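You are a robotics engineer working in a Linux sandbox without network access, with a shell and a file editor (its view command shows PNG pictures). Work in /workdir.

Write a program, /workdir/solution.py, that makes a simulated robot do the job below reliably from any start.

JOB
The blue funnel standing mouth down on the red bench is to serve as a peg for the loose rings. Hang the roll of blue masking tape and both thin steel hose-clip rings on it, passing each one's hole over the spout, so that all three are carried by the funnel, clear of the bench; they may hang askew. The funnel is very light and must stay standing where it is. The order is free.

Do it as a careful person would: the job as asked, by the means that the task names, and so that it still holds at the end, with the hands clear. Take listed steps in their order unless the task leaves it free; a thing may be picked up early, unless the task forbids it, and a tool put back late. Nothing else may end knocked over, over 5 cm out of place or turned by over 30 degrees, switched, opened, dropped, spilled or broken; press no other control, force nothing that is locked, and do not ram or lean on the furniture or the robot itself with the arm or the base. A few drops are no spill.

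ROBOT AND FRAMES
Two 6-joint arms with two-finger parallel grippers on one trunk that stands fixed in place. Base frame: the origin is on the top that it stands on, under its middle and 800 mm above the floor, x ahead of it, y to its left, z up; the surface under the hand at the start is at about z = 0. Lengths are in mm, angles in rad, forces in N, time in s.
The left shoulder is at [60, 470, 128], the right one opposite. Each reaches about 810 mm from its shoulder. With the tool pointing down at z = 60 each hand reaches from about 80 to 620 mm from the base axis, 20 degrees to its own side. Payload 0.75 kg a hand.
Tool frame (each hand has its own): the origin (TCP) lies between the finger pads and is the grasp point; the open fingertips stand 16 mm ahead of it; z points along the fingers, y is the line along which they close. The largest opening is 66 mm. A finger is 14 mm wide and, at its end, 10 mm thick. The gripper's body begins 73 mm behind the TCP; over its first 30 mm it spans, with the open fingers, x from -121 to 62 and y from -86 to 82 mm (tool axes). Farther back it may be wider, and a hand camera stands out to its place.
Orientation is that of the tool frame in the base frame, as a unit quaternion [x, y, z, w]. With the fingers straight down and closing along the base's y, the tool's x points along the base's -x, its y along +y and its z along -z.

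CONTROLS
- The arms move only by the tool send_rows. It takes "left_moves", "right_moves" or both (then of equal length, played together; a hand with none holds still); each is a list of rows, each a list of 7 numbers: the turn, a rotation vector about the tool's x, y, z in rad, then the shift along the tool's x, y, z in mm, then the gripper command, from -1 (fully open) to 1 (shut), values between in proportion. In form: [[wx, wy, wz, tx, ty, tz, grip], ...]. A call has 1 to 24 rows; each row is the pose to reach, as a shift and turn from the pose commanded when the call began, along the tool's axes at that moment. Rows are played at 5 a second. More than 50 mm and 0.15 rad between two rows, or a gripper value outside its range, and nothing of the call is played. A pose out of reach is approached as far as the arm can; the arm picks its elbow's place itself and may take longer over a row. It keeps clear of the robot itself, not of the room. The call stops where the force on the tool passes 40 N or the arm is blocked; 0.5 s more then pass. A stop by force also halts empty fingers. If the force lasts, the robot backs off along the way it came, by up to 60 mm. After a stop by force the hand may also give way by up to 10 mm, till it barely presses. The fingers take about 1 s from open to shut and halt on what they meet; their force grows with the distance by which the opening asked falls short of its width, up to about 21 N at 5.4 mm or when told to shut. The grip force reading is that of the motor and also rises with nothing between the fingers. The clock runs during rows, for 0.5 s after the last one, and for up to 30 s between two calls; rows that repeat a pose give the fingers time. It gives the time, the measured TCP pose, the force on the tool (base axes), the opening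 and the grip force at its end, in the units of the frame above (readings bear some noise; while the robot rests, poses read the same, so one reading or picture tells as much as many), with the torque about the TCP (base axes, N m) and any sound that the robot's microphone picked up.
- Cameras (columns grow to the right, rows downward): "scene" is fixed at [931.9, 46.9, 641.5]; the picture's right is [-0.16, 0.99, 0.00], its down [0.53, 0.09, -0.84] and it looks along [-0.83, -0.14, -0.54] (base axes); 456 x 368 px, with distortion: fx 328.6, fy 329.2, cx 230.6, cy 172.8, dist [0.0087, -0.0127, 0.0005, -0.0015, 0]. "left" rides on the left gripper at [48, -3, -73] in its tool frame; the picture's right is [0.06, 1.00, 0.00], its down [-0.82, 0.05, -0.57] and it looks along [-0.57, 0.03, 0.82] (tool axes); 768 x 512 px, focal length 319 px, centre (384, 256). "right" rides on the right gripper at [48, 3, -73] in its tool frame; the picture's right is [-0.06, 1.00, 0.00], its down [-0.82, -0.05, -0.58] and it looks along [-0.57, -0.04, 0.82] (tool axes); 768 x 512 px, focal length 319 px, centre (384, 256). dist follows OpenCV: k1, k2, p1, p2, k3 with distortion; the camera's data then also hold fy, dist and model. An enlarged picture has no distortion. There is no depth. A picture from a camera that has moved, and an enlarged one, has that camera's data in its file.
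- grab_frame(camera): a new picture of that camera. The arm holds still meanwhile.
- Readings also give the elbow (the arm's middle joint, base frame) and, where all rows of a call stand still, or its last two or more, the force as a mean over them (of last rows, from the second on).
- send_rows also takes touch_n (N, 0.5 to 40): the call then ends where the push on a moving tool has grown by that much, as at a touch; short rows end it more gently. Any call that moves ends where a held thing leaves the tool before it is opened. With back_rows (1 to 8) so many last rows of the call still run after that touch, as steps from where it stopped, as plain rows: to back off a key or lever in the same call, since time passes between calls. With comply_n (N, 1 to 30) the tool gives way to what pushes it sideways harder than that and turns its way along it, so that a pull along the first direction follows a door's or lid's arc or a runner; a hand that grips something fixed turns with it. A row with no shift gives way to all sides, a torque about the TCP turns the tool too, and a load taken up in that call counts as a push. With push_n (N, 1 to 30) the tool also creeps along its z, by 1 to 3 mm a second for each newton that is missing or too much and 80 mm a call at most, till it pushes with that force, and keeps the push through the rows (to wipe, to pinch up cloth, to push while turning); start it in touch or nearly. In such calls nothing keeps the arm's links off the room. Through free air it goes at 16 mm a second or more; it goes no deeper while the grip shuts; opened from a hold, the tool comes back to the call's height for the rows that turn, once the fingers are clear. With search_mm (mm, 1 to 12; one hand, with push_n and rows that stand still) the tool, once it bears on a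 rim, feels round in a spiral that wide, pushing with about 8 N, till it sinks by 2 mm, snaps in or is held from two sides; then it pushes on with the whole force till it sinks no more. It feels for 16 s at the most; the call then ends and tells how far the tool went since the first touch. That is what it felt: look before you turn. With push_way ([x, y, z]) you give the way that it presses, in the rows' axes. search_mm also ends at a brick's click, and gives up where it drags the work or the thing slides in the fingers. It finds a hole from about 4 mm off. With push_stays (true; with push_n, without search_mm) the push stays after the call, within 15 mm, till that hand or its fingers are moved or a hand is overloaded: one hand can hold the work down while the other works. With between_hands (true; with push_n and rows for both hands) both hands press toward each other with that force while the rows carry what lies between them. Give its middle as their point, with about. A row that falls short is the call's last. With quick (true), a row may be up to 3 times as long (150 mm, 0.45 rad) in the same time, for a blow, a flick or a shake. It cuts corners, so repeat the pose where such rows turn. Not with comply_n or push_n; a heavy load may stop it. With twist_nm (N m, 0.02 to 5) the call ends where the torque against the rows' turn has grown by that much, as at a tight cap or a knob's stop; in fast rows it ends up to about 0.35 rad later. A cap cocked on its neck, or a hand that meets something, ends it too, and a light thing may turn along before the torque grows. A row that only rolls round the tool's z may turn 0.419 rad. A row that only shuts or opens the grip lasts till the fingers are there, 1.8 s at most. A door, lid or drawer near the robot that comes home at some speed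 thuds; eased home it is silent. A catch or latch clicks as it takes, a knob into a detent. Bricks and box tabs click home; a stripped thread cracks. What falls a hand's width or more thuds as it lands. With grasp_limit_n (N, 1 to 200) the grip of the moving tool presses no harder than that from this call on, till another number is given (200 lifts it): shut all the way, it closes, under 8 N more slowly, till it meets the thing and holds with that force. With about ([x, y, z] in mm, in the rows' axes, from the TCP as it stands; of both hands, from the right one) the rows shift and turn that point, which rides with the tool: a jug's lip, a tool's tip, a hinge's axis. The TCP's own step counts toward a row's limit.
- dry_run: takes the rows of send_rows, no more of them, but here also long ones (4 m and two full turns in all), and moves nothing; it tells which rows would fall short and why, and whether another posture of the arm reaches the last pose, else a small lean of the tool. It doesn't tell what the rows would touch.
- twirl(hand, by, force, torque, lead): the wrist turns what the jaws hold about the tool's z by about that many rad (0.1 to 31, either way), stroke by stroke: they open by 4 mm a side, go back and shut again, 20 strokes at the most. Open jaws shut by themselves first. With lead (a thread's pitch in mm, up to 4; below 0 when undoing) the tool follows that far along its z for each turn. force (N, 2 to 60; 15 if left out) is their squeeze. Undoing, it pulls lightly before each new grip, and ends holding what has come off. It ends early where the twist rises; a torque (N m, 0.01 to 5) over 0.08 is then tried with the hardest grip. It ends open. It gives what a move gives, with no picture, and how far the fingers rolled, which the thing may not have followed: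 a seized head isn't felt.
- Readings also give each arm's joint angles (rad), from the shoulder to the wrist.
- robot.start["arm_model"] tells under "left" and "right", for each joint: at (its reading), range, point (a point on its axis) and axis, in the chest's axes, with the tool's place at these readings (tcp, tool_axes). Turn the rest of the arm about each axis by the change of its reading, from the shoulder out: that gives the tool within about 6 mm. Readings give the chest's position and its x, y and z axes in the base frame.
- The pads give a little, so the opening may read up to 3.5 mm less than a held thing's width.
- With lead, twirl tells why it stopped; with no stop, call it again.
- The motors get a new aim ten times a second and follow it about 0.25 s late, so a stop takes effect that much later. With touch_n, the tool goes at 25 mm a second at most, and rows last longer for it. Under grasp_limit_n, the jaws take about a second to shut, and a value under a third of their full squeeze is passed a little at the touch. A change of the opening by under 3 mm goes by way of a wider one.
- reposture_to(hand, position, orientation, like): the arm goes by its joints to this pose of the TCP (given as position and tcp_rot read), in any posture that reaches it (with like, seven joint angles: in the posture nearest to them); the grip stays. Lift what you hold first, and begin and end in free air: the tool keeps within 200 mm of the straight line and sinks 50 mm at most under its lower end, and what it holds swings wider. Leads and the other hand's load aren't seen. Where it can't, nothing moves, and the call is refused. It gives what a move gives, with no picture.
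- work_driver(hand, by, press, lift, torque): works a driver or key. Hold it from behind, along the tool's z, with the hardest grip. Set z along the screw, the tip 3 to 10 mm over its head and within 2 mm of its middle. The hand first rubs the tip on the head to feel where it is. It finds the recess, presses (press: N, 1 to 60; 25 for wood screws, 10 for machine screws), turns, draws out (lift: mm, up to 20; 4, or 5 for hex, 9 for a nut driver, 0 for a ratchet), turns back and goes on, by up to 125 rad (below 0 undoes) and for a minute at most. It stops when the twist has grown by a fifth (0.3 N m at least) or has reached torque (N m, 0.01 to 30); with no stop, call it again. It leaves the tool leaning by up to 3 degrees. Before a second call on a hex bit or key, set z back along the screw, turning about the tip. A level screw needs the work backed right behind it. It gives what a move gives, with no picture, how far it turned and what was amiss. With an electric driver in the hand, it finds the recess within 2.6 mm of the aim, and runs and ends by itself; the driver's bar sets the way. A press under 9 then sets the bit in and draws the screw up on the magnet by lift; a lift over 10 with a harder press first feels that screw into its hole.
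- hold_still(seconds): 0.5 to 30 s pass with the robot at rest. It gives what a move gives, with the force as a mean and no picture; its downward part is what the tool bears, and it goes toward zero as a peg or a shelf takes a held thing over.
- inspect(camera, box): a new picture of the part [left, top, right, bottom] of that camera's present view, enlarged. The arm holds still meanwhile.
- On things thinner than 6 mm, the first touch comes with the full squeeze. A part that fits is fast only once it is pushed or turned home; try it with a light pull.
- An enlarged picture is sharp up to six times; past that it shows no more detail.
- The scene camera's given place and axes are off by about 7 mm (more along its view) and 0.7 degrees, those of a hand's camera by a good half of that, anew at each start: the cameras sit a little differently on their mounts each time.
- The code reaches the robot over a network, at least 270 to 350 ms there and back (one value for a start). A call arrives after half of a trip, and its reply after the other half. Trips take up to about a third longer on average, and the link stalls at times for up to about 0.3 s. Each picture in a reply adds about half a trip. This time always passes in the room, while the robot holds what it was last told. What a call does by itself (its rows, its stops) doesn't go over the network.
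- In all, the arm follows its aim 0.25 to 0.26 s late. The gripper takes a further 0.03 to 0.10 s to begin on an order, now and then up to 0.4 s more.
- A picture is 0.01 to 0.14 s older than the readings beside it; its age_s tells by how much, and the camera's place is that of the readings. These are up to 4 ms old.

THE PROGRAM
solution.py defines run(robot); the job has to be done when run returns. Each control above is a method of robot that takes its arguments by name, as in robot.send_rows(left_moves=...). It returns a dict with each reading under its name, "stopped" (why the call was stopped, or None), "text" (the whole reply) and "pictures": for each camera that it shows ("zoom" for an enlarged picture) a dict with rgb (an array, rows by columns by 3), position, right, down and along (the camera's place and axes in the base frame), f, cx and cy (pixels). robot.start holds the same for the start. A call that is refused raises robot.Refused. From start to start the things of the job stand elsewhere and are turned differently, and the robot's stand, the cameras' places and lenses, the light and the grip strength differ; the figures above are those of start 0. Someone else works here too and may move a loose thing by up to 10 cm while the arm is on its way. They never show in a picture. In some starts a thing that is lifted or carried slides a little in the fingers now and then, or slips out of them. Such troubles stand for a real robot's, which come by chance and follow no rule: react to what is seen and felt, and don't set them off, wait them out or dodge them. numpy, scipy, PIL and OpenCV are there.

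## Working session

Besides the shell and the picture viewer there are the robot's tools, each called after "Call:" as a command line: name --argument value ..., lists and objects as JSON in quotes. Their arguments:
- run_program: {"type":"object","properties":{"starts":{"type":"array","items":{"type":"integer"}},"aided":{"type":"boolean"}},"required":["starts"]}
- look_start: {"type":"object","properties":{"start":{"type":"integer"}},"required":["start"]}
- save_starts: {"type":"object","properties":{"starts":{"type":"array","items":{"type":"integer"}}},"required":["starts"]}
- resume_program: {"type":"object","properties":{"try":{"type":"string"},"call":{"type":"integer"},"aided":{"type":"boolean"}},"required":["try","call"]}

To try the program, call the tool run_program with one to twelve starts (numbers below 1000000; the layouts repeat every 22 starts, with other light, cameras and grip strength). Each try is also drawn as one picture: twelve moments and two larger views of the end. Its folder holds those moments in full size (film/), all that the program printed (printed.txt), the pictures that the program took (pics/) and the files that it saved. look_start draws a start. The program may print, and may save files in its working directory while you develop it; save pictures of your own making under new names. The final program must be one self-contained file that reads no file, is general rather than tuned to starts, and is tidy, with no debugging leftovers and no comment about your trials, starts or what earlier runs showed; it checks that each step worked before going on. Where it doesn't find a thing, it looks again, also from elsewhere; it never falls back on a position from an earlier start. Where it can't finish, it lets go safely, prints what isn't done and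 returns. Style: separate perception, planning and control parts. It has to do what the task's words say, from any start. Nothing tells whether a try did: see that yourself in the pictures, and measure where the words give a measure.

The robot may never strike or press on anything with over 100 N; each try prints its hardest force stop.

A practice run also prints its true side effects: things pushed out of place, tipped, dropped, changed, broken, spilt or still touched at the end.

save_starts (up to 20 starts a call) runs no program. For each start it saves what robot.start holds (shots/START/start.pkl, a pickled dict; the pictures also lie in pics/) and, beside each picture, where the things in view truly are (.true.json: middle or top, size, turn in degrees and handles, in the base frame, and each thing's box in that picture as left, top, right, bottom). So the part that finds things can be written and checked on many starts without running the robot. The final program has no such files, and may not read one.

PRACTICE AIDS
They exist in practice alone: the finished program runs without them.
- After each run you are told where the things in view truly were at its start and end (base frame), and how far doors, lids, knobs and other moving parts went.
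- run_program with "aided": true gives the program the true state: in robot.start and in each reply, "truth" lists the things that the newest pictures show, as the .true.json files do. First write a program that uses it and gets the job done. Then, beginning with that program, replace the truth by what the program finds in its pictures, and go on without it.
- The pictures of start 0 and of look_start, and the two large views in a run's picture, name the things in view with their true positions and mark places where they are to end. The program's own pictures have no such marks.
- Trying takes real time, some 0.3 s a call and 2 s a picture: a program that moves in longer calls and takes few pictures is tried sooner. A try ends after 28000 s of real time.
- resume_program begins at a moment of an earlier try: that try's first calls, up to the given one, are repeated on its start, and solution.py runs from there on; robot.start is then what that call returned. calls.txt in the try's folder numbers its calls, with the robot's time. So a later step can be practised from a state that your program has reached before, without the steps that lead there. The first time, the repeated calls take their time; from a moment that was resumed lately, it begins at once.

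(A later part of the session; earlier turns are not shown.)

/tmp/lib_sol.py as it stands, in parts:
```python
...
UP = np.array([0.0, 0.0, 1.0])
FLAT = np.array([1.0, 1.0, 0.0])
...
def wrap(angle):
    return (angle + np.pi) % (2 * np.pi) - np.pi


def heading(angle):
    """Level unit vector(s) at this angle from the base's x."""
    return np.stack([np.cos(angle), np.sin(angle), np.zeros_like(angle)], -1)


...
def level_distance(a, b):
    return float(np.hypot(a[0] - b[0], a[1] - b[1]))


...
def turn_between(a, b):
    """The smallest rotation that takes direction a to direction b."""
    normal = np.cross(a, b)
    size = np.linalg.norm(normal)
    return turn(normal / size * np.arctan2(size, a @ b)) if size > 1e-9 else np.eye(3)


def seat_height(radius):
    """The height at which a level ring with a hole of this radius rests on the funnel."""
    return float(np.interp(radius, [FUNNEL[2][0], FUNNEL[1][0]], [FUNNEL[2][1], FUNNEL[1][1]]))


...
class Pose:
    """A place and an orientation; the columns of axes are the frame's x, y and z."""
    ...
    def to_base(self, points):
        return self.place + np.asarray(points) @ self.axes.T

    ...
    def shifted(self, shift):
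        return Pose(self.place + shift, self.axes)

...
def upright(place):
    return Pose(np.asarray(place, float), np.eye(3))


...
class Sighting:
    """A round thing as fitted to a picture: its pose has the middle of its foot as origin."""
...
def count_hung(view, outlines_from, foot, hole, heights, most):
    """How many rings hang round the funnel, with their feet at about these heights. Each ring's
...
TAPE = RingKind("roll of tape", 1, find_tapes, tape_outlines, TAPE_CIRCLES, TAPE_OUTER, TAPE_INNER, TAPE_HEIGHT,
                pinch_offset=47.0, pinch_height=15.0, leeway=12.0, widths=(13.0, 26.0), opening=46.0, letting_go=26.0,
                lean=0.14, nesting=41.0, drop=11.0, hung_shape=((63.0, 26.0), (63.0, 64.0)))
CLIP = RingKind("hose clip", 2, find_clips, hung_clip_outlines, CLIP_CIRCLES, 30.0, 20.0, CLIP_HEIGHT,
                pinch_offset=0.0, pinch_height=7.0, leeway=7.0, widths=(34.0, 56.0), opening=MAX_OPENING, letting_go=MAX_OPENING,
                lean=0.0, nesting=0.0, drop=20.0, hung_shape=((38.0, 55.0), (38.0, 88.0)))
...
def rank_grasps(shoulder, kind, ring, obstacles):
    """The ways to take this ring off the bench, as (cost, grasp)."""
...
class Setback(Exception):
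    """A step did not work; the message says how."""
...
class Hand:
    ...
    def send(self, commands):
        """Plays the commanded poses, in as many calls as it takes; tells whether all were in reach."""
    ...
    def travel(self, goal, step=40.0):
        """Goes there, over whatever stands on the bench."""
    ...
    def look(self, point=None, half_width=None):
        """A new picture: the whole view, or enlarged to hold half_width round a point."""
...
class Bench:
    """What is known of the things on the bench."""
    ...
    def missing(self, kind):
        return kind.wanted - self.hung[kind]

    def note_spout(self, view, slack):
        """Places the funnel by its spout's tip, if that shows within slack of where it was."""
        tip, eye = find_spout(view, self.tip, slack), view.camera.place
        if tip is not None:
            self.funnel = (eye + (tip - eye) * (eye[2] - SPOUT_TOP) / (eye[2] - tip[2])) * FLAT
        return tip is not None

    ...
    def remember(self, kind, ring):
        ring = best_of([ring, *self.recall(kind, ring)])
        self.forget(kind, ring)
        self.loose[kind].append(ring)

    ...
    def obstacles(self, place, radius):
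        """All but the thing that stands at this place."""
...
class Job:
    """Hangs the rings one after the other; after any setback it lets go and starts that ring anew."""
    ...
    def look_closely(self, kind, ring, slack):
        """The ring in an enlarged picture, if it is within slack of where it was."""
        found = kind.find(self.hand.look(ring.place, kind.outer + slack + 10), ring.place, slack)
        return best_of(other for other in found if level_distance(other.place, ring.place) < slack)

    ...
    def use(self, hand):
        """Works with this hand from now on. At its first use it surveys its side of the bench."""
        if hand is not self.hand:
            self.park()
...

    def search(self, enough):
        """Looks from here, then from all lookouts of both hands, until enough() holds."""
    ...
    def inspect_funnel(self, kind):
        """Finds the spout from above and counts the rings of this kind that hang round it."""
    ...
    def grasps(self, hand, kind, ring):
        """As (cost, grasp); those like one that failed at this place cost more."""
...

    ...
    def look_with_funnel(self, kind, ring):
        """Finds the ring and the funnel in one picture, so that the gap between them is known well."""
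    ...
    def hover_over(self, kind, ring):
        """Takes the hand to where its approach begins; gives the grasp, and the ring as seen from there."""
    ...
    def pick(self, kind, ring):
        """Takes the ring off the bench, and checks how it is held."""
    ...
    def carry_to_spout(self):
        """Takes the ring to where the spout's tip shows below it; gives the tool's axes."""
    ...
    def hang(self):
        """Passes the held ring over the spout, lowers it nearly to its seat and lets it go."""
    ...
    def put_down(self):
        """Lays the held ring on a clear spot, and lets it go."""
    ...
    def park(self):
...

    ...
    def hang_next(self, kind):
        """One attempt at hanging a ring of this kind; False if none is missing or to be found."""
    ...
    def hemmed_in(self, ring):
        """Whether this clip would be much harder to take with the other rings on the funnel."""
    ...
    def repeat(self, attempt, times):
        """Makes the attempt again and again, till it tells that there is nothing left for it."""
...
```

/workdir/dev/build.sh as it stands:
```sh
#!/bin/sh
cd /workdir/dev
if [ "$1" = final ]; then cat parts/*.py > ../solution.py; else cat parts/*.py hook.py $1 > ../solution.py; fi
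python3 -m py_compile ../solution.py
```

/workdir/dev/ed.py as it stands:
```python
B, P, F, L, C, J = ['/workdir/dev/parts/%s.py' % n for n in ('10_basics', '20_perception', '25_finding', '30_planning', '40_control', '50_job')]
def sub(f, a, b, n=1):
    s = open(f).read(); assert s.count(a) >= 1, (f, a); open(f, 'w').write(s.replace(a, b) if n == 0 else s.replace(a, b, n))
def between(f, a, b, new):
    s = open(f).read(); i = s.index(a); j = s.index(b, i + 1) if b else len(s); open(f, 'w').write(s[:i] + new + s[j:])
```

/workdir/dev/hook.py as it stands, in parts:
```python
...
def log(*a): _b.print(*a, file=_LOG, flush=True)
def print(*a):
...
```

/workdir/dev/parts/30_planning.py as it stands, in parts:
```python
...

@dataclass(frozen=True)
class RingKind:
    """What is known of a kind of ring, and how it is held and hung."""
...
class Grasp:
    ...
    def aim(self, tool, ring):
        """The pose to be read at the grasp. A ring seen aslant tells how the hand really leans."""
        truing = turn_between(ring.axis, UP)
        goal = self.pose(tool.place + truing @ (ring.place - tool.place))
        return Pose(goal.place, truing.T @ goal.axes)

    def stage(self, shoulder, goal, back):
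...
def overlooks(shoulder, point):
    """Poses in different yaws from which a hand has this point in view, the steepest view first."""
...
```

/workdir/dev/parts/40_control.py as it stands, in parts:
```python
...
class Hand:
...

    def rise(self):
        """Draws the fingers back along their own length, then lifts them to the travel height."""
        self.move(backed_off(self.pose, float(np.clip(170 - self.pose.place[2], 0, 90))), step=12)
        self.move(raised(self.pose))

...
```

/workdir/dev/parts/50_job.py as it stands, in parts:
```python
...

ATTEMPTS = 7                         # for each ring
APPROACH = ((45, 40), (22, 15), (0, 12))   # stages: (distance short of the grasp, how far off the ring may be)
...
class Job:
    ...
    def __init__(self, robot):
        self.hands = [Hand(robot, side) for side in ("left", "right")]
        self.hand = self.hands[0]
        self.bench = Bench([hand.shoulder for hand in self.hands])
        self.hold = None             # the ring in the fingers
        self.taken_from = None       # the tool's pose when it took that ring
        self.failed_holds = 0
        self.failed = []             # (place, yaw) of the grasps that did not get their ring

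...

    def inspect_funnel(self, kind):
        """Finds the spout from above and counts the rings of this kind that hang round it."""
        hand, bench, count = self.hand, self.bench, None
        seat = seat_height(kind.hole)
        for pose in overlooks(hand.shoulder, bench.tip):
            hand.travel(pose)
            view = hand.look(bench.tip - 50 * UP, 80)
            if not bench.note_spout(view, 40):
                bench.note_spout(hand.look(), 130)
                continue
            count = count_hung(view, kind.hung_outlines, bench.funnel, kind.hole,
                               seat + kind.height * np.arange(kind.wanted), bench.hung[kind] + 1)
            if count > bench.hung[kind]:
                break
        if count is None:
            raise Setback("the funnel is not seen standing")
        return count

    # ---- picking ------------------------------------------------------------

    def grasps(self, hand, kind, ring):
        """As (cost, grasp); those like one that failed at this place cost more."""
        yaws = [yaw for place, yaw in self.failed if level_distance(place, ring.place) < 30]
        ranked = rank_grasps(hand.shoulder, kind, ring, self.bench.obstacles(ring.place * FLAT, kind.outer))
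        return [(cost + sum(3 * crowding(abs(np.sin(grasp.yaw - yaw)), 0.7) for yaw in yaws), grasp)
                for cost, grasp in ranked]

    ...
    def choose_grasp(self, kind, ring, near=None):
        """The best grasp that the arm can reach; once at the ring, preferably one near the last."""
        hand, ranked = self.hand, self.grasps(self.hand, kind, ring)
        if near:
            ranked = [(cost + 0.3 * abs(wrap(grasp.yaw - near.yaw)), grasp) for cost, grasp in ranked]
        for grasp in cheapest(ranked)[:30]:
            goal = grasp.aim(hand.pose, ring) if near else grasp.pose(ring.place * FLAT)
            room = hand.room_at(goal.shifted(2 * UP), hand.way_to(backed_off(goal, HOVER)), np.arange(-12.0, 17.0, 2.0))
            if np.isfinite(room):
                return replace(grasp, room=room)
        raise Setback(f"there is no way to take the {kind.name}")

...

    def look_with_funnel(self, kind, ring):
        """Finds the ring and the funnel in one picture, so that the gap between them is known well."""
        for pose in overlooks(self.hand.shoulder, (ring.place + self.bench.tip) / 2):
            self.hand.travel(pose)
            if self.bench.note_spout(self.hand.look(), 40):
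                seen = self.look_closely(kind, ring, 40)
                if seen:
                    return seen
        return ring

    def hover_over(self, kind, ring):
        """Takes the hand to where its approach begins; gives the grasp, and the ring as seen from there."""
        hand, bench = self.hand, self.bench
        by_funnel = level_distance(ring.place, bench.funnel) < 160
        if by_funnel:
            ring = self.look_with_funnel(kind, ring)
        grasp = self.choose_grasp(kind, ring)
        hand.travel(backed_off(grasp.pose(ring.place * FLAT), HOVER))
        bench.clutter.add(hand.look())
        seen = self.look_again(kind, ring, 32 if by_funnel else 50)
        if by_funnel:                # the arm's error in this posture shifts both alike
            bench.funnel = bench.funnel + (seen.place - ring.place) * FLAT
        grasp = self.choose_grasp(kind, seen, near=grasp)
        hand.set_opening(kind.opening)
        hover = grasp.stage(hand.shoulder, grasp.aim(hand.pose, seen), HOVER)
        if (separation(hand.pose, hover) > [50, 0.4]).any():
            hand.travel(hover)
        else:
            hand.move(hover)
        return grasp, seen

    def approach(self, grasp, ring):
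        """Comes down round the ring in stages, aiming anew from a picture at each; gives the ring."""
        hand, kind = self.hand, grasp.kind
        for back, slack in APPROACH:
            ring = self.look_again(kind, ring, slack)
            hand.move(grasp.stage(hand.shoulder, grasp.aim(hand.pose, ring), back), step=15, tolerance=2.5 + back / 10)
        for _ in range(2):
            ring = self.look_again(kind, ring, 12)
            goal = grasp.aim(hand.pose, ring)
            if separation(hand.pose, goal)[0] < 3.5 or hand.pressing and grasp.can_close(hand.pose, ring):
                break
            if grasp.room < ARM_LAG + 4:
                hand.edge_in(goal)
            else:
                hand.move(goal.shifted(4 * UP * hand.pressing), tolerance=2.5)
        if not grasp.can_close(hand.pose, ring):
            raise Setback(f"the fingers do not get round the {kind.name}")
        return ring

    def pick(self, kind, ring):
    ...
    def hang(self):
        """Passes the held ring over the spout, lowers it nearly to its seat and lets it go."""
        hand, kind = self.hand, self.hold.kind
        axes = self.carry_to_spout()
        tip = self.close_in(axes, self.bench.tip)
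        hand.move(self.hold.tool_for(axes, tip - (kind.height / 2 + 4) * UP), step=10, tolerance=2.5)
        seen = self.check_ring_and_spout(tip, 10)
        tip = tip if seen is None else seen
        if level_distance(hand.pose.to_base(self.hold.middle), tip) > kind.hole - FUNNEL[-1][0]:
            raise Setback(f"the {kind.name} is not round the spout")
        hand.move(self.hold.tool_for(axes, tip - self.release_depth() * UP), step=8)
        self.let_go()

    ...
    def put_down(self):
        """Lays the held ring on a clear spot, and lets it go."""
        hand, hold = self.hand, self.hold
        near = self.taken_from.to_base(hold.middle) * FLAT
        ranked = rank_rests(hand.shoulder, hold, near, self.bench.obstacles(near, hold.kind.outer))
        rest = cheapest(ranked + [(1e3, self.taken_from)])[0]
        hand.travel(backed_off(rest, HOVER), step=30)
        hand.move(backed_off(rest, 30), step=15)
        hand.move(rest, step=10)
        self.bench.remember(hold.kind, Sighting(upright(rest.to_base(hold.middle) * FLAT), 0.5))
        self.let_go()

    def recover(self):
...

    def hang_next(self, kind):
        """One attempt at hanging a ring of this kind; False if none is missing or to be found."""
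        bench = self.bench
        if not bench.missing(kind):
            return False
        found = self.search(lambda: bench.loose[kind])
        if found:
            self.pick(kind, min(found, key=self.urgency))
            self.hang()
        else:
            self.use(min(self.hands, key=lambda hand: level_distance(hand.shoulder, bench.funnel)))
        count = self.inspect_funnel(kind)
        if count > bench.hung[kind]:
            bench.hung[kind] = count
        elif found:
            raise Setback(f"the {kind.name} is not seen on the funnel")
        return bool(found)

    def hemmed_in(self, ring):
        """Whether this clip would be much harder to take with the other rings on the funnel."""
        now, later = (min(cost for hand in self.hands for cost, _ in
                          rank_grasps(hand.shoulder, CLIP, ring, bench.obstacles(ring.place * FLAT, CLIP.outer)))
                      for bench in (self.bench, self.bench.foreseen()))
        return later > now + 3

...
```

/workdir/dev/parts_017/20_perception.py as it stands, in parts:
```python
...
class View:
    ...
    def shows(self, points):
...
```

```bash
cd /workdir/runs; python3 ../dev/ev.py 031_start53 34 4 | cut -c1-170; grep -n "truth hose" 031_start53/log.txt | head -5
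```

```text
----- 4
< survey cpu 17.0
 #185 rows r n=20 p=[326.6 -389.5 300.3] w=66.0 F=[10. 4. 7.] e [-0.8 -2.1 0.3]
> inspect_funnel roll of tape
 #186 rows l n=12 p=[205.2 320.7 211.1] w=66.2 F=[3. -0. 4.] e [1.2 0.8 -2.2]
 #187 look 78 zoom
 fit spout at [179.6 333.1 126.5] | in tool [-10.7 -9.5 87.7]
< inspect_funnel 1 cpu 1.6
> pick hose clip 
> choose_grasp hose clip 
 #188 dry left hand would fall short: row 16, 17, 18, 19, 20, 21 (row 16: the arm would meet the robot's body; short by 5.0 mm and 0.0 rad; 
< choose_grasp yaw -0.26 pitch -0.15 off 5 room 4 cpu 0.5
 #189 rows l n=14 p=[17.8 287.1 125.5] w=66.2 F=[0. 0. 6.] e [1. 2. -1.2]
 #190 look 79 
 #191 look 80 zoom
 fit clip s=0.90 at [1.9 281.5 -1.1] tilt [-0.9 0.4] | in tool [-4.5 -9.4 126.4] [9.2 0.2]
> choose_grasp hose clip 
< choose_grasp yaw -0.52 pitch -0.30 off 5 room 16 cpu 0.5
 #193 rows l n=5 p=[28.8 261.5 120.4] w=66.2 F=[-2. 10. -5.] e [-0.2 1.7 -2.]
 #194 look 81 zoom
 fit clip s=0.93 at [-0.7 283.3 0.8] tilt [1.8 -1.5] | in tool [1.2 4.6 124.8] [13.9 -0.1]
 #195 rows l n=8 p=[18.5 266.9 57.9] w=66.2 F=[0. -1. 6.] e [0. 1.7 -1.5]
 #196 look 82 zoom
 fit clip s=0.94 at [-5. 280.7 1.3] tilt [3. -1.3] | in tool [6.3 0.5 62.] [16.2 0.9]
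 #197 rows l n=4 p=[8.1 269.9 36.6] w=66.2 F=[2. -1. 6.] e [0.9 1.3 -1.6]
 #198 look 83 zoom
 fit clip s=0.94 at [-6.6 279.1 1.4] tilt [4.1 0.9] | in tool [3.7 1.6 38.5] [17. 2.6]
 #199 rows l n=4 p=[-0.6 273.6 20.2] w=66.2 F=[10. -5. 31.] e [1.1 1.1 1.9]
 #200 look 84 zoom
 fit clip s=0.97 at [-8. 278.3 0.8] tilt [1.1 0.6] | in tool [1.2 2.1 21.] [19.2 -1.6]
 can_close off -2.6 -3.4 -1.7
 can_close off -2.6 -3.4 -1.7
 #201 rows l n=3 p=[2. 279.2 19.5] w=55.4 F=[0. 3. 1.] stopped in row 1 (left hand): the force on the tool passed its limit at 61 N (the readings are from after the stop)
 TEXT []
 truth hose clip [59. 133. 6.] t0 [-19. 275. 6.] t0
PRINT Trying again: stopped in row 1 (left hand): the force on the tool passed its limit at 61 N (the readings are from after the stop).
> put_down
 #202 rows l n=11 p=[3.2 278. 197.6] w=39.4 F=[-0. -2. -8.] e [1.2 -1.2 -2.4]
3:      truth hose clip [ 59. 133.   6.] t0 [ 48. 347.   6.] t0
75:      truth hose clip [ 59. 133.   6.] t0 [ 48. 349.   7.] t2
77:      truth hose clip [ 59. 133.   6.] t0 [ 41. 330.  34.] t2
84:      truth hose clip [ 59. 133.   6.] t0 [ 28. 247. 189.] t1
86:      truth hose clip [ 59. 133.   6.] t0 [ 32. 242. 107.] t1
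```

```bash
cd /workdir/dev; cat > t32.py <<'EOF'
import re,glob,numpy as np
np.set_printoptions(precision=1, suppress=True, linewidth=200)
R=[]
for f in sorted(glob.glob('/workdir/runs/0[23][0-9]_*/log.txt')):
    if f.split('/')[3]<'029': continue
    last=None;cc=None;kind=''
    for l in open(f):
        if l.startswith('> pick'): kind=l.split()[2]
        if 'can_close' in l: cc=l.split('off')[1].strip()
        m=re.match(r'\s+#(\d+) rows (\w) n=(\d+) d=\[(.*?)\] t=\S+ p=\[(.*?)\] w=(\S+) F=\[(.*?)\]',l)
        if m:
            cur=(np.array(m[5].split(),float),np.array(m[7].split(),float),float(m[6]),m[1])
            if cc and last is not None and cur[2]<last[2]-5: R.append((f.split('/')[3],kind,last,cur,cc)); cc=None
            last=cur
print(len(R))
for r in sorted(R,key=lambda r:-max(r[2][1][2],r[3][1][2]))[:12]: print(r[0],r[1],r[2][3],r[2][0],r[2][1],'->',r[3][1],r[3][2],r[4])
EOF
python3 t32.py
```

```text
89
031_start53 hose 199 [ -0.6 273.6  20.2] [10. -5. 31.] -> [0. 3. 1.] 55.4 -2.6 -3.4 -1.7
030_start62 hose 120 [ 27.6 279.6  19.6] [ 4. -0. 18.] -> [-2. -2. 12.] 50.5 0.7 -3.5 -0.5
030_start63 hose 185 [ 154.  -192.2   19.6] [-10.   1.  17.] -> [-4. -0. 10.] 48.1 -2.9 -1.1 -1.1
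029_start25 hose 123 [  4.1 165.1  13.4] [ 1. -3. 16.] -> [ 2. -5.  7.] 39.9 -3.7 -0.8 1.6
031_start53 hose 27 [ 61.4 339.3  22.7] [ 2. -7. 16.] -> [ 4. -5. 16.] 39.4 -0.7 -1.6 -0.5
031_start44 hose 99 [ 55.  282.5  15.8] [ 2.  4. 14.] -> [-3. -0.  8.] 48.0 -1.0 -2.4 -0.4
031_start50 hose 64 [ 56.6 164.8  19.2] [ 0. -2. 14.] -> [ 2. -3.  8.] 40.2 1.7 -0.7 2.0
031_start61 hose 195 [327.1 230.3  19.3] [ 2.  4. 14.] -> [ 5. -0.  9.] 39.2 -2.9 -2.4 -0.0
029_start32 hose 60 [ 27.  210.   15.8] [ 4. -1. 13.] -> [ 8.  6. 13.] 40.1 0.1 -2.2 1.1
029_start11 hose 74 [184.7 431.4  26. ] [ 7. -2. 12.] -> [ 4.  1. 10.] 39.1 -2.4 0.4 -1.0
031_start56 hose 65 [123.1 -24.9  20.1] [ 1. -4.  9.] -> [  3. -13.  11.] 48.3 -0.5 -0.3 1.4
031_start57 roll 58 [216.1 223.2  28.3] [ 2. -1.  8.] -> [ 2. -1. 11.] 17.9 1.7 -0.7 0.0
```

```bash
cd /workdir/dev; cat > /tmp/e.py <<'EOF'
import sys; sys.path.insert(0,'/workdir/dev')
from ed import *
sub(C,'''    def rise(self):''','''    def ease_off(self):
        """Takes the pressure off a tool that bears on something; friction keeps it where it is."""
        for _ in range(5):
            if self.pressing:
                self.send([self.command.shifted(2 * UP)] * 2)

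    def rise(self):''')
sub(L,'''@dataclass(frozen=True)
class Grasp:''','''def trued(tool, ring, point):
    """Where a point seen from the tool lies without the hand's lean, which a level ring shows."""
    return tool.place + turn_between(ring.axis, UP) @ (point - tool.place)


def levelled(tool, ring):
    return replace(ring, pose=upright(trued(tool, ring, ring.place)))


@dataclass(frozen=True)
class Grasp:''')
sub(L,'''        """The pose to be read at the grasp. A ring seen aslant tells how the hand really leans."""
        truing = turn_between(ring.axis, UP)
        goal = self.pose(tool.place + truing @ (ring.place - tool.place))
        return Pose(goal.place, truing.T @ goal.axes)
''','''        """The pose to be read at the grasp, for a ring as seen from the tool."""
        goal = self.pose(trued(tool, ring, ring.place))
        return Pose(goal.place, turn_between(UP, ring.axis) @ goal.axes)
''')
sub(J,"hand, ranked = self.hand, self.grasps(self.hand, kind, ring)","hand = self.hand\n        ranked = self.grasps(hand, kind, levelled(hand.pose, ring) if near else ring)")
between(J,"    def look_with_funnel(","    def hover_over(",'''    def look_with_funnel(self, kind, ring):
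        """Finds the ring and the funnel from one pose, so that the gap between them is known well."""
        hand, bench = self.hand, self.bench
        for pose in overlooks(hand.shoulder, (ring.place + bench.tip) / 2):
            hand.travel(pose)
            seen = bench.note_spout(hand.look(), 40) and self.look_closely(kind, ring, 40)
            if seen:
                bench.funnel = trued(hand.pose, seen, bench.tip) * FLAT
                return levelled(hand.pose, seen)
        return ring

''')
sub(J,"bench.funnel = bench.funnel + (seen.place - ring.place) * FLAT","bench.funnel = bench.funnel + (levelled(hand.pose, seen).place - ring.place) * FLAT")
sub(J,'''            raise Setback(f"the fingers do not get round the {kind.name}")
''','''            raise Setback(f"the fingers do not get round the {kind.name}")
        hand.ease_off()
''')
sub(J,"ATTEMPTS = 7  ","ATTEMPTS = 10 ")
sub(J,"        self.failed_holds = 0\n","        self.count_due = False       # whether a ring may have come onto the funnel since it was inspected\n        self.shallow_holds = 0       # how many rings were laid down again for being held by their edge\n")
sub(J,"self.failed_holds","self.shallow_holds",0)
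between(J,"    def inspect_funnel(self, kind):","    # ---- picking",'''    def inspect_funnel(self, kind):
        """Finds the spout from above and tells whether one more ring of this kind hangs round it."""
        hand, bench, standing = self.hand, self.bench, False
        heights = seat_height(kind.hole) + kind.height * np.arange(kind.wanted)
        self.count_due = False
        for pose in overlooks(hand.shoulder, bench.tip):
            hand.travel(pose)
            view = hand.look(bench.tip - 50 * UP, 80)
            if not bench.note_spout(view, 40):
                bench.note_spout(hand.look(), 130)
                continue
            standing = True
            count = count_hung(view, kind.hung_outlines, bench.funnel, kind.hole, heights, bench.hung[kind] + 1)
            if count > bench.hung[kind]:
                bench.hung[kind] = count
                return True
        if not standing:
            raise Setback("the funnel is not seen standing")
        return False

''')
sub(J,'''        axes = self.carry_to_spout()
        tip = self.close_in''','''        axes = self.carry_to_spout()
        self.count_due = True
        tip = self.close_in''')
sub(J,'''        self.bench.remember(hold.kind, Sighting(upright(rest.to_base(hold.middle) * FLAT), 0.5))
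''','''        self.bench.remember(hold.kind, Sighting(upright(rest.to_base(hold.middle) * FLAT), 0.5))
        self.count_due = False
''')
between(J,"    def hang_next(self, kind):","    def hemmed_in(",'''    def hang_next(self, kind):
        """One attempt at hanging a ring of this kind; False if none is missing or to be found."""
        bench = self.bench
        if self.count_due:
            self.inspect_funnel(kind)
        if not bench.missing(kind):
            return False
        if not self.search(lambda: bench.loose[kind]):
            self.use(min(self.hands, key=lambda hand: level_distance(hand.shoulder, bench.funnel)))
            return self.inspect_funnel(kind)
        self.pick(kind, min(bench.loose[kind], key=self.urgency))
        self.hang()
        if not self.inspect_funnel(kind):
            raise Setback(f"the {kind.name} is not seen on the funnel")
        return True

''')
EOF
python3 /tmp/e.py; ./build.sh; cat x_resumed.py; grep -n "look_with_funnel\|put_down" ../runs/031_start53/log.txt | head; cat ../runs/031_start53/calls.txt | head -3 | cut -c1-200
```

```text
def _resumed(robot, start_no):
    first = _pickle.load(open('/workdir/shots/%d/start.pkl' % start_no, 'rb'))
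    now = robot.start
    robot.start = first
    job = Job(robot)
    for hand in job.hands:
        hand.read(now); hand.command = hand.pose; hand.command_known = False
    return job

38:> look_with_funnel hose clip 
45:< look_with_funnel  cpu 1.1
82:> put_down
102:< put_down  cpu 1.4
187:> put_down
464:> put_down
486:< put_down  cpu 1.3
1 3.2 s send_rows
2 3.5 s grab_frame
3 9.4 s send_rows
```

```bash
cd /workdir/dev; cat parts/*.py > /tmp/lib_sol.py; cat > /tmp/t33.py <<'EOF'
from lib_sol import *
sh=[np.array([60,470,128.]),np.array([60,-470,128.])]
for fun in ([215,80,0.],[180,300,0.]):
    b=Bench(sh); b.funnel=np.array(fun); b.hung={TAPE:1,CLIP:1}; b.clutter.covered*=0
    for r in (80,):
      for a in np.arange(0,360,30):
        p=b.funnel+r*heading(np.radians(a)); out=[]
        for hs in (0,90):
            ring=Sighting(upright(p),0.9,heading(np.radians(a+hs)))
            for s in sh:
                R=sorted(rank_grasps(s,CLIP,ring,b.obstacles(p,30)),key=itemgetter(0))
                c,g=R[0]
                out.append('%6.1f y%4.0f p%5.2f'%(c,np.degrees(wrap(g.yaw-np.radians(a))),g.pitch))
        print(fun[:2],a,' | '.join(out))
EOF
cd /tmp; python3 t33.py
```

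```text
[215, 80] 0    3.5 y   1 p-0.30 |    inf y -53 p 0.00 |    4.8 y   1 p-0.30 |    inf y -53 p 0.00
[215, 80] 30    2.7 y  -1 p-0.68 |    inf y -81 p 0.00 |    4.5 y   7 p-0.68 |    inf y -81 p 0.00
[215, 80] 60    2.8 y   2 p-0.68 |    inf y-108 p 0.00 |    3.8 y   2 p-0.68 |    inf y-108 p 0.00
[215, 80] 90    2.8 y-179 p 0.55 |    inf y-134 p 0.00 |    4.4 y-179 p 0.55 |    inf y-134 p 0.00
[215, 80] 120    3.2 y 178 p 0.42 |    inf y-161 p 0.00 |    4.9 y-173 p 0.55 |    inf y-161 p 0.00
[215, 80] 150    3.7 y 177 p 0.55 |    inf y 171 p 0.00 |    4.3 y-175 p 0.55 |    inf y 171 p 0.00
[215, 80] 180    8.1 y 178 p 0.30 |   33.0 y-167 p 0.42 |   11.4 y 178 p 0.30 |   27.6 y-175 p 0.42
[215, 80] 210   18.6 y-177 p 0.30 |   17.4 y-173 p 0.30 |   16.7 y-177 p 0.30 |   14.8 y-173 p 0.30
[215, 80] 240    8.8 y   1 p-0.15 |    2.6 y 179 p 0.55 |   10.7 y   1 p-0.15 |    4.7 y 179 p 0.55
[215, 80] 270   24.6 y   1 p 0.00 |    2.7 y 179 p 0.55 |   27.3 y   1 p 0.00 |    4.9 y 179 p 0.55
[215, 80] 300   25.3 y   2 p 0.00 |    2.7 y 179 p 0.55 |   26.7 y   2 p 0.00 |    4.7 y   8 p-0.68
[215, 80] 330    9.6 y   2 p-0.15 |    5.2 y  -7 p-0.68 |   10.4 y   2 p-0.15 |   12.0 y -15 p-0.68
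[180, 300] 0    2.9 y   3 p-0.68 |    inf y -45 p 0.00 |    3.5 y   3 p-0.68 |    inf y -45 p 0.00
[180, 300] 30    3.4 y   4 p-0.68 |    inf y -73 p 0.00 |    3.5 y   4 p-0.68 |    inf y -73 p 0.00
[180, 300] 60    2.8 y   2 p-0.68 |    inf y-101 p 0.00 |    3.9 y   2 p-0.68 |    inf y-101 p 0.00
[180, 300] 90    inf y 113 p 0.00 |    inf y-128 p 0.00 |    inf y 113 p 0.00 |    inf y-128 p 0.00
[180, 300] 120    inf y  68 p 0.00 |    inf y-156 p 0.00 |    inf y  68 p 0.00 |    inf y-156 p 0.00
[180, 300] 150    inf y  21 p 0.00 |    inf y 176 p 0.00 |    inf y  21 p 0.00 |    inf y 176 p 0.00
[180, 300] 180    8.2 y   9 p-0.68 |    inf y 147 p 0.00 |    6.2 y   9 p-0.68 |    inf y 147 p 0.00
[180, 300] 210    3.2 y  -4 p-0.68 |    inf y 116 p 0.00 |    3.6 y   5 p-0.68 |    inf y 116 p 0.00
[180, 300] 240    3.6 y  -3 p-0.42 |    inf y  83 p 0.00 |    4.4 y   6 p-0.42 |    inf y  83 p 0.00
[180, 300] 270    2.3 y  -0 p-0.55 |    7.5 y 170 p 0.55 |    4.4 y  -0 p-0.55 |    9.9 y 170 p 0.55
[180, 300] 300    3.5 y   4 p-0.55 |    inf y  17 p 0.00 |    3.4 y   4 p-0.55 |    inf y  17 p 0.00
[180, 300] 330    2.5 y  -1 p-0.55 |    inf y -15 p 0.00 |    4.6 y  -1 p-0.55 |    inf y -15 p 0.00/tmp/lib_sol.py:659: RuntimeWarning: overflow encountered in multiply
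  maps = np.array([cv2.distanceTransform(1 - mask, cv2.DIST_L2, 5) for mask in masks]) * self.STEP
```

```bash
cd /workdir/dev; cat > x_byfunnel.py <<'EOF'

def _exp(robot):
    global clear_spots
    job = Job(robot); bench = job.bench
    f = [t for t in robot.start['truth'] if t['name'] == 'funnel'][0]['centre']
    angle = np.radians({221: 60, 223: 140, 253: 270, 196: 0, 228: 200}.get(int(round(f[0])), 90))
    log('EXP angle', np.degrees(angle))
    job.use(job.hand); job.search(lambda: len(bench.loose[CLIP]) >= 1)
    old = clear_spots
    def attempt():
        global clear_spots
        job.search(lambda: bench.loose[CLIP])
        job.pick(CLIP, min(bench.loose[CLIP], key=lambda r: level_distance(r.place, job.hands[0].shoulder)))
        clear_spots = lambda *a: [bench.funnel + 82 * heading(angle)]
        job.put_down()
        clear_spots = old
        return False
    job.repeat(attempt, 4)
    clear_spots = old
    log('EXP placed')
    for kind in (TAPE, CLIP):
        job.repeat(partial(job.hang_next, kind), 4 * kind.wanted)
    job.park()
    print(bench.hung.values())
_run = _exp
EOF
./build.sh x_byfunnel.py
```

```text
(no output)
```

Call:
run_program --starts '[44,49,50,45,58]' --aided true

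```text
start 44: the program ran to its end; ended at 620 s after 264 calls; force stops 0; side effects: none; picture: runs/032_start44/film.png
truly, at the start (base frame, mm): masking tape middle [270.0, 250.0, 13.0], turned -90.0 degrees; funnel middle [221.0, 102.0, 63.0], turned -78.0 degrees; hose clip middle [139.0, -53.0, 6.0], turned -114.0 degrees; hose clip middle [66.0, 296.0, 6.0], turned 86.0 degrees; tin of brake grease middle [515.0, -430.0, 15.0], turned -80.0 degrees; pink shop rag middle [404.0, -605.0, 14.0]; caliper guide pin middle [435.0, -329.0, 7.0], turned -99.0 degrees; measuring jug middle [605.0, -525.0, 73.0], turned -20.0 degrees; blue C-clamp middle [307.0, -318.0, 13.0], turned -88.0 degrees; spray button middle [441.0, 523.0, 214.0], slid to -0.0 (shut 0.0, open 3.0); brake fluid bottle middle [650.0, -385.0, 112.0], turned -82.0 degrees; old dirty brake caliper piston middle [263.0, 429.0, 37.0], slid to 8.4 (shut 0.0, open 16.0); old dirty brake caliper right sleeve middle [285.0, 379.0, 35.0], slid to 0.0 (shut 0.0, open 58.0); old dirty brake caliper bleed screw middle [333.0, 402.0, 39.0], turned to 0.0 degrees (shut 0.0, open 90.0); old dirty brake caliper middle [264.0, 429.0, 36.0], turned -94.0 degrees; old dirty brake caliper left sleeve middle [292.0, 476.0, 35.0], slid to 0.0 (shut 0.0, open 58.0)
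truly, at the end (base frame, mm): masking tape middle [220.0, 108.0, 46.0], turned -109.0 degrees; funnel middle [225.0, 102.0, 63.0], turned -77.0 degrees; hose clip middle [216.0, 118.0, 66.0], turned -139.0 degrees; hose clip middle [259.0, 153.0, 18.0], turned 89.0 degrees; old dirty brake caliper bleed screw middle [333.0, 402.0, 39.0], turned to 0.0 degrees (shut 0.0, open 90.0); old dirty brake caliper right sleeve middle [285.0, 379.0, 35.0], slid to 0.0 (shut 0.0, open 58.0); old dirty brake caliper piston middle [263.0, 429.0, 37.0], slid to 8.4 (shut 0.0, open 16.0); old dirty brake caliper middle [264.0, 429.0, 36.0], turned -94.0 degrees; clean new outer brake pad middle [442.0, 407.0, 41.0], turned -110.0 degrees; C-clamp foot middle [274.0, -371.0, 13.0], slid to 0.0 (shut 0.0, open 118.0); blue C-clamp middle [307.0, -318.0, 13.0], turned -88.0 degrees; clean new inner brake pad middle [486.0, 391.0, 41.0], turned -110.0 degrees; C-clamp screw middle [278.0, -477.0, 13.0], turned to 0.0 degrees (shut 0.0, open 16920.0); caliper guide pin middle [435.0, -329.0, 7.0], turned -99.0 degrees; grey-brown brake caliper middle [504.0, 384.0, 36.0], turned -110.0 degrees; rusty worn brake pad middle [200.0, -305.0, 5.0], turned -82.0 degrees
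truly, parts that move: spray button slides from 0 (shut) to 3 (open) mm: -0 at the start, -0 to -0 on the way, -0 at the end; old dirty brake caliper piston slides from 0 (shut) to 16 (open) mm: 8.4 at the start, 8.4 to 8.4 on the way, 8.4 at the end; old dirty brake caliper right sleeve slides from 0 (shut) to 58 (open) mm: 0 at the start, 0 to 0 on the way, 0 at the end; old dirty brake caliper bleed screw turns from 0 (shut) to 90 (open) degrees: 0 at the start, 0 to 0 on the way, 0 at the end; old dirty brake caliper left sleeve slides from 0 (shut) to 58 (open) mm: 0 at the start, 0 to 0 on the way, 0 at the end; old rusty brake caliper right sleeve slides from 0 (shut) to 58 (open) mm: 0 at the start, 0 to 0 on the way, 0 at the end; C-clamp screw turns from 0 (shut) to 16920 (open) degrees: 0 at the start, 0 to 0 on the way, 0 at the end; C-clamp foot slides from 0 (shut) to 118 (open) mm: 0 at the start, 0 to 0 on the way, 0 at the end
Trying again: the hose clip is not where it was.
Trying again: there is no way to take the hose clip.
Trying again: the hose clip is not where it was.
Trying again: the hose clip is not where it was.
Trying again: the hose clip is not where it was.
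Trying again: the hose clip is not where it was.
Trying again: the fingers do not get round the hose clip.
dict_values([1, 1])

start 49: the program ran to its end; ended at 368 s after 168 calls; force stops 0; side effects: none; picture: runs/032_start49/film.png
truly, at the start (base frame, mm): masking tape middle [270.0, 250.0, 13.0], turned -90.0 degrees; funnel middle [223.0, 82.0, 63.0], turned -30.0 degrees; hose clip middle [119.0, -126.0, 6.0], turned -137.0 degrees; hose clip middle [86.0, 186.0, 6.0], turned -95.0 degrees; C-clamp screw middle [278.0, -477.0, 13.0], turned to 0.0 degrees (shut 0.0, open 16920.0); tin of brake grease middle [515.0, -430.0, 15.0], turned -80.0 degrees; pink shop rag middle [404.0, -605.0, 14.0]; spray button middle [441.0, 523.0, 214.0], slid to -0.0 (shut 0.0, open 3.0); caliper guide pin middle [435.0, -329.0, 7.0], turned -99.0 degrees; old dirty brake caliper right sleeve middle [285.0, 379.0, 35.0], slid to 0.0 (shut 0.0, open 58.0); measuring jug middle [605.0, -525.0, 73.0], turned -20.0 degrees; old dirty brake caliper piston middle [263.0, 429.0, 37.0], slid to 8.4 (shut 0.0, open 16.0); blue C-clamp middle [307.0, -318.0, 13.0], turned -88.0 degrees; old dirty brake caliper bleed screw middle [333.0, 402.0, 39.0], turned to 0.0 degrees (shut 0.0, open 90.0); old dirty brake caliper middle [264.0, 429.0, 36.0], turned -94.0 degrees; old dirty brake caliper left sleeve middle [292.0, 476.0, 35.0], slid to 0.0 (shut 0.0, open 58.0)
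truly, at the end (base frame, mm): masking tape middle [213.0, 96.0, 46.0], turned -121.0 degrees; funnel middle [224.0, 87.0, 63.0], turned -30.0 degrees; hose clip middle [225.0, 92.0, 75.0], turned 124.0 degrees; hose clip middle [210.0, 98.0, 65.0], turned -140.0 degrees; old dirty brake caliper bleed screw middle [333.0, 402.0, 39.0], turned to 0.0 degrees (shut 0.0, open 90.0); old dirty brake caliper right sleeve middle [285.0, 379.0, 35.0], slid to 0.0 (shut 0.0, open 58.0); brake cleaner can middle [441.0, 523.0, 103.0], turned -160.0 degrees; old dirty brake caliper piston middle [263.0, 429.0, 37.0], slid to 8.4 (shut 0.0, open 16.0); old dirty brake caliper left sleeve middle [292.0, 476.0, 35.0], slid to 0.0 (shut 0.0, open 58.0); old dirty brake caliper middle [264.0, 429.0, 36.0], turned -94.0 degrees; C-clamp foot middle [274.0, -371.0, 13.0], slid to 0.0 (shut 0.0, open 118.0); blue C-clamp middle [307.0, -318.0, 13.0], turned -88.0 degrees; C-clamp screw middle [278.0, -477.0, 13.0], turned to 0.0 degrees (shut 0.0, open 16920.0); caliper guide pin middle [435.0, -329.0, 7.0], turned -99.0 degrees; lid middle [650.0, -385.0, 216.0], turned -82.0 degrees; rusty worn brake pad middle [200.0, -305.0, 5.0], turned -82.0 degrees
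truly, parts that move: C-clamp screw turns from 0 (shut) to 16920 (open) degrees: 0 at the start, 0 to 0 on the way, 0 at the end; spray button slides from 0 (shut) to 3 (open) mm: -0 at the start, -0 to -0 on the way, -0 at the end; old dirty brake caliper right sleeve slides from 0 (shut) to 58 (open) mm: 0 at the start, 0 to 0 on the way, 0 at the end; old dirty brake caliper piston slides from 0 (shut) to 16 (open) mm: 8.4 at the start, 8.4 to 8.4 on the way, 8.4 at the end; old dirty brake caliper bleed screw turns from 0 (shut) to 90 (open) degrees: 0 at the start, 0 to 0 on the way, 0 at the end; old dirty brake caliper left sleeve slides from 0 (shut) to 58 (open) mm: 0 at the start, 0 to 0 on the way, 0 at the end; C-clamp foot slides from 0 (shut) to 118 (open) mm: 0 at the start, 0 to 0 on the way, 0 at the end; vernier slider slides from 0 (shut) to 150 (open) mm: 30 at the start, 30 to 30 on the way, 30 at the end
dict_values([1, 2])

start 50: the program ran to its end; ended at 387 s after 184 calls; force stops 0; side effects: none; picture: runs/032_start50/film.png
truly, at the start (base frame, mm): masking tape middle [271.0, 263.0, 13.0], turned 78.0 degrees; funnel middle [253.0, 106.0, 63.0], turned 8.0 degrees; hose clip middle [117.0, -7.0, 6.0], turned -136.0 degrees; hose clip middle [64.0, 177.0, 6.0], turned -74.0 degrees; spray button middle [441.0, 523.0, 214.0], slid to -0.0 (shut 0.0, open 3.0); C-clamp screw middle [278.0, -477.0, 13.0], turned to 0.0 degrees (shut 0.0, open 16920.0); brake cleaner can middle [441.0, 523.0, 103.0], turned -160.0 degrees; tin of brake grease middle [515.0, -430.0, 15.0], turned -80.0 degrees; pink shop rag middle [404.0, -605.0, 14.0]; caliper guide pin middle [435.0, -329.0, 7.0], turned -99.0 degrees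; C-clamp foot middle [274.0, -371.0, 13.0], slid to 0.0 (shut 0.0, open 118.0); measuring jug middle [605.0, -525.0, 73.0], turned -20.0 degrees; old dirty brake caliper left sleeve middle [292.0, 476.0, 35.0], slid to 0.0 (shut 0.0, open 58.0); blue C-clamp middle [307.0, -318.0, 13.0], turned -88.0 degrees; old dirty brake caliper bleed screw middle [333.0, 402.0, 39.0], turned to 0.0 degrees (shut 0.0, open 90.0); old dirty brake caliper piston middle [263.0, 429.0, 37.0], slid to 8.4 (shut 0.0, open 16.0)
truly, at the end (base frame, mm): masking tape middle [240.0, 108.0, 46.0], turned 40.0 degrees; funnel middle [254.0, 110.0, 63.0], turned 7.0 degrees; hose clip middle [244.0, 119.0, 65.0], turned 174.0 degrees; hose clip middle [235.0, 105.0, 75.0], turned -89.0 degrees; spray button middle [441.0, 523.0, 214.0], slid to -0.0 (shut 0.0, open 3.0); brake cleaner can middle [441.0, 523.0, 103.0], turned -160.0 degrees; old dirty brake caliper piston middle [263.0, 429.0, 37.0], slid to 8.4 (shut 0.0, open 16.0); old dirty brake caliper middle [264.0, 429.0, 36.0], turned -94.0 degrees; C-clamp foot middle [274.0, -371.0, 13.0], slid to 0.0 (shut 0.0, open 118.0); clean new outer brake pad middle [442.0, 407.0, 41.0], turned -110.0 degrees; blue C-clamp middle [307.0, -318.0, 13.0], turned -88.0 degrees; C-clamp screw middle [278.0, -477.0, 13.0], turned to 0.0 degrees (shut 0.0, open 16920.0); clean new inner brake pad middle [486.0, 391.0, 41.0], turned -110.0 degrees; caliper guide pin middle [435.0, -329.0, 7.0], turned -99.0 degrees; red charger clamp middle [643.0, 352.0, 235.0], turned 25.0 degrees; grey-brown brake caliper middle [504.0, 384.0, 36.0], turned -110.0 degrees
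truly, parts that move: spray button slides from 0 (shut) to 3 (open) mm: -0 at the start, -0 to -0 on the way, -0 at the end; C-clamp screw turns from 0 (shut) to 16920 (open) degrees: 0 at the start, 0 to 0 on the way, 0 at the end; C-clamp foot slides from 0 (shut) to 118 (open) mm: 0 at the start, 0 to 0 on the way, 0 at the end; old dirty brake caliper left sleeve slides from 0 (shut) to 58 (open) mm: 0 at the start, 0 to 0 on the way, 0 at the end; old dirty brake caliper bleed screw turns from 0 (shut) to 90 (open) degrees: 0 at the start, 0 to 0 on the way, 0 at the end; old dirty brake caliper piston slides from 0 (shut) to 16 (open) mm: 8.4 at the start, 8.4 to 8.4 on the way, 8.4 at the end; old dirty brake caliper right sleeve slides from 0 (shut) to 58 (open) mm: 0 at the start, 0 to 0 on the way, 0 at the end; old rusty brake caliper left sleeve slides from 0 (shut) to 58 (open) mm: 0 at the start, 0 to 0 on the way, 0 at the end
dict_values([1, 2])

start 45: the program ran to its end; ended at 358 s after 161 calls; force stops 0; side effects: none; picture: runs/032_start45/film.png
truly, at the start (base frame, mm): masking tape middle [270.0, 450.0, 13.0], turned -90.0 degrees; funnel middle [196.0, 281.0, 63.0], turned -179.0 degrees; hose clip middle [2.0, 228.0, 6.0], turned -76.0 degrees; hose clip middle [169.0, 420.0, 6.0], turned 39.0 degrees; pink shop rag middle [404.0, -405.0, 14.0]; wire brush middle [305.0, -515.0, 20.0], turned -86.0 degrees; parts scale tare button middle [489.0, -555.0, 19.0], slid to -0.0 (shut 0.0, open 2.0); grease brush middle [410.0, -610.0, 5.0], turned -82.0 degrees; parts scale middle [575.0, -500.0, 9.0], turned -90.0 degrees; vernier gauge middle [207.0, -501.0, 3.0], turned -87.0 degrees; vernier slider middle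 [213.0, -455.0, 4.0], slid to 30.0 (shut 0.0, open 150.0); measuring jug middle [605.0, -325.0, 73.0], turned -20.0 degrees; C-clamp screw middle [278.0, -277.0, 13.0], turned to 0.0 degrees (shut 0.0, open 16920.0); tin of brake grease middle [515.0, -230.0, 15.0], turned -80.0 degrees; black worn brake pad middle [195.0, -280.0, 5.0], turned -97.0 degrees; old rusty brake caliper left sleeve middle [293.0, 118.0, 35.0], slid to 0.0 (shut 0.0, open 58.0)
truly, at the end (base frame, mm): masking tape middle [205.0, 281.0, 46.0], turned 160.0 degrees; funnel middle [198.0, 280.0, 63.0], turned -179.0 degrees; hose clip middle [196.0, 281.0, 75.0], turned -90.0 degrees; hose clip middle [201.0, 286.0, 65.0], turned -137.0 degrees; pink shop rag middle [404.0, -405.0, 14.0]; wire brush middle [305.0, -515.0, 20.0], turned -86.0 degrees; parts scale tare button middle [489.0, -555.0, 19.0], slid to -0.0 (shut 0.0, open 2.0); grease brush middle [410.0, -610.0, 5.0], turned -82.0 degrees; parts scale middle [575.0, -500.0, 9.0], turned -90.0 degrees; vernier gauge middle [207.0, -501.0, 3.0], turned -87.0 degrees; vernier slider middle [213.0, -455.0, 4.0], slid to 30.0 (shut 0.0, open 150.0); measuring jug middle [605.0, -325.0, 73.0], turned -20.0 degrees; C-clamp screw middle [278.0, -277.0, 13.0], turned to 0.0 degrees (shut 0.0, open 16920.0); tin of brake grease middle [515.0, -230.0, 15.0], turned -80.0 degrees; black charger clamp middle [497.0, 446.0, 12.0], turned 56.0 degrees; black worn brake pad middle [195.0, -280.0, 5.0], turned -97.0 degrees
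truly, parts that move: parts scale tare button slides from 0 (shut) to 2 (open) mm: -0 at the start, -0 to -0 on the way, -0 at the end; vernier slider slides from 0 (shut) to 150 (open) mm: 30 at the start, 30 to 30 on the way, 30 at the end; C-clamp screw turns from 0 (shut) to 16920 (open) degrees: 0 at the start, 0 to 0 on the way, 0 at the end; old rusty brake caliper left sleeve slides from 0 (shut) to 58 (open) mm: 0 at the start, 0 to 0 on the way, 0 at the end; old dirty brake caliper right sleeve slides from 0 (shut) to 58 (open) mm: 0 at the start, 0 to 0 on the way, 0 at the end; old dirty brake caliper bleed screw turns from 0 (shut) to 90 (open) degrees: 0 at the start, 0 to 0 on the way, 0 at the end; old dirty brake caliper piston slides from 0 (shut) to 16 (open) mm: 8.4 at the start, 8.4 to 8.4 on the way, 8.4 at the end; old rusty brake caliper piston slides from 0 (shut) to 16 (open) mm: 8.4 at the start, 8.4 to 8.4 on the way, 8.4 at the end
Trying again: the hose clip is not where it was.
dict_values([1, 2])

start 58: the program ran to its end; ended at 852 s after 355 calls; force stops 0; side effects: none; picture: runs/032_start58/film.png
truly, at the start (base frame, mm): masking tape middle [270.0, 250.0, 13.0], turned -90.0 degrees; funnel middle [228.0, 86.0, 63.0], turned 88.0 degrees; hose clip middle [124.0, -127.0, 6.0], turned 14.0 degrees; hose clip middle [34.0, 173.0, 6.0], turned 55.0 degrees; C-clamp screw middle [278.0, -477.0, 13.0], turned to 0.0 degrees (shut 0.0, open 16920.0); tin of brake grease middle [515.0, -430.0, 15.0], turned -80.0 degrees; pink shop rag middle [404.0, -605.0, 14.0]; caliper guide pin middle [435.0, -329.0, 7.0], turned -99.0 degrees; C-clamp foot middle [274.0, -371.0, 13.0], slid to 0.0 (shut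 0.0, open 118.0); measuring jug middle [605.0, -525.0, 73.0], turned -20.0 degrees; blue C-clamp middle [307.0, -318.0, 13.0], turned -88.0 degrees; black worn brake pad middle [195.0, -480.0, 5.0], turned -97.0 degrees; brake fluid bottle middle [650.0, -385.0, 112.0], turned -82.0 degrees; rusty worn brake pad middle [200.0, -305.0, 5.0], turned -82.0 degrees; old dirty brake caliper right sleeve middle [285.0, 379.0, 35.0], slid to 0.0 (shut 0.0, open 58.0); steel parts dish middle [530.0, -240.0, 21.0], turned -90.0 degrees
truly, at the end (base frame, mm): masking tape middle [227.0, 79.0, 46.0], turned -125.0 degrees; funnel middle [230.0, 87.0, 63.0], turned 88.0 degrees; hose clip middle [221.0, 74.0, 74.0], turned -70.0 degrees; hose clip middle [237.0, 84.0, 66.0], turned 124.0 degrees; brake cleaner can middle [441.0, 523.0, 103.0], turned -160.0 degrees; old dirty brake caliper piston middle [263.0, 429.0, 37.0], slid to 8.4 (shut 0.0, open 16.0); old dirty brake caliper middle [264.0, 429.0, 36.0], turned -94.0 degrees; clean new outer brake pad middle [442.0, 407.0, 41.0], turned -110.0 degrees; C-clamp foot middle [274.0, -371.0, 13.0], slid to 0.0 (shut 0.0, open 118.0); blue C-clamp middle [307.0, -318.0, 13.0], turned -88.0 degrees; clean new inner brake pad middle [486.0, 391.0, 41.0], turned -110.0 degrees; C-clamp screw middle [278.0, -477.0, 13.0], turned to 0.0 degrees (shut 0.0, open 16920.0); caliper guide pin middle [435.0, -329.0, 7.0], turned -99.0 degrees; grey-brown brake caliper middle [504.0, 384.0, 36.0], turned -110.0 degrees; rusty worn brake pad middle [200.0, -305.0, 5.0], turned -82.0 degrees; black worn brake pad middle [195.0, -480.0, 5.0], turned -97.0 degrees
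truly, parts that move: C-clamp screw turns from 0 (shut) to 16920 (open) degrees: 0 at the start, 0 to 0 on the way, 0 at the end; C-clamp foot slides from 0 (shut) to 118 (open) mm: 0 at the start, 0 to 0 on the way, 0 at the end; old dirty brake caliper right sleeve slides from 0 (shut) to 58 (open) mm: 0 at the start, 0 to 0 on the way, 0 at the end; old dirty brake caliper piston slides from 0 (shut) to 16 (open) mm: 8.4 at the start, 8.4 to 8.4 on the way, 8.4 at the end; old dirty brake caliper bleed screw turns from 0 (shut) to 90 (open) degrees: 0 at the start, 0 to 0 on the way, 0 at the end; old dirty brake caliper left sleeve slides from 0 (shut) to 58 (open) mm: 0 at the start, 0 to 0 on the way, 0 at the end; old rusty brake caliper left sleeve slides from 0 (shut) to 58 (open) mm: 0 at the start, 0 to 0 on the way, 0 at the end; old rusty brake caliper piston slides from 0 (shut) to 16 (open) mm: 8.4 at the start, 8.4 to 8.4 on the way, 8.4 at the end
Trying again: the hose clip is not seen on the funnel.
Trying again: the hose clip is not where it was.
Trying again: the hose clip is not where it was.
Trying again: the hose clip is not where it was.
Trying again: the hose clip is not where it was.
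Trying again: the hose clip is not where it was.
Trying again: the hose clip is not where it was.
dict_values([1, 1])
```

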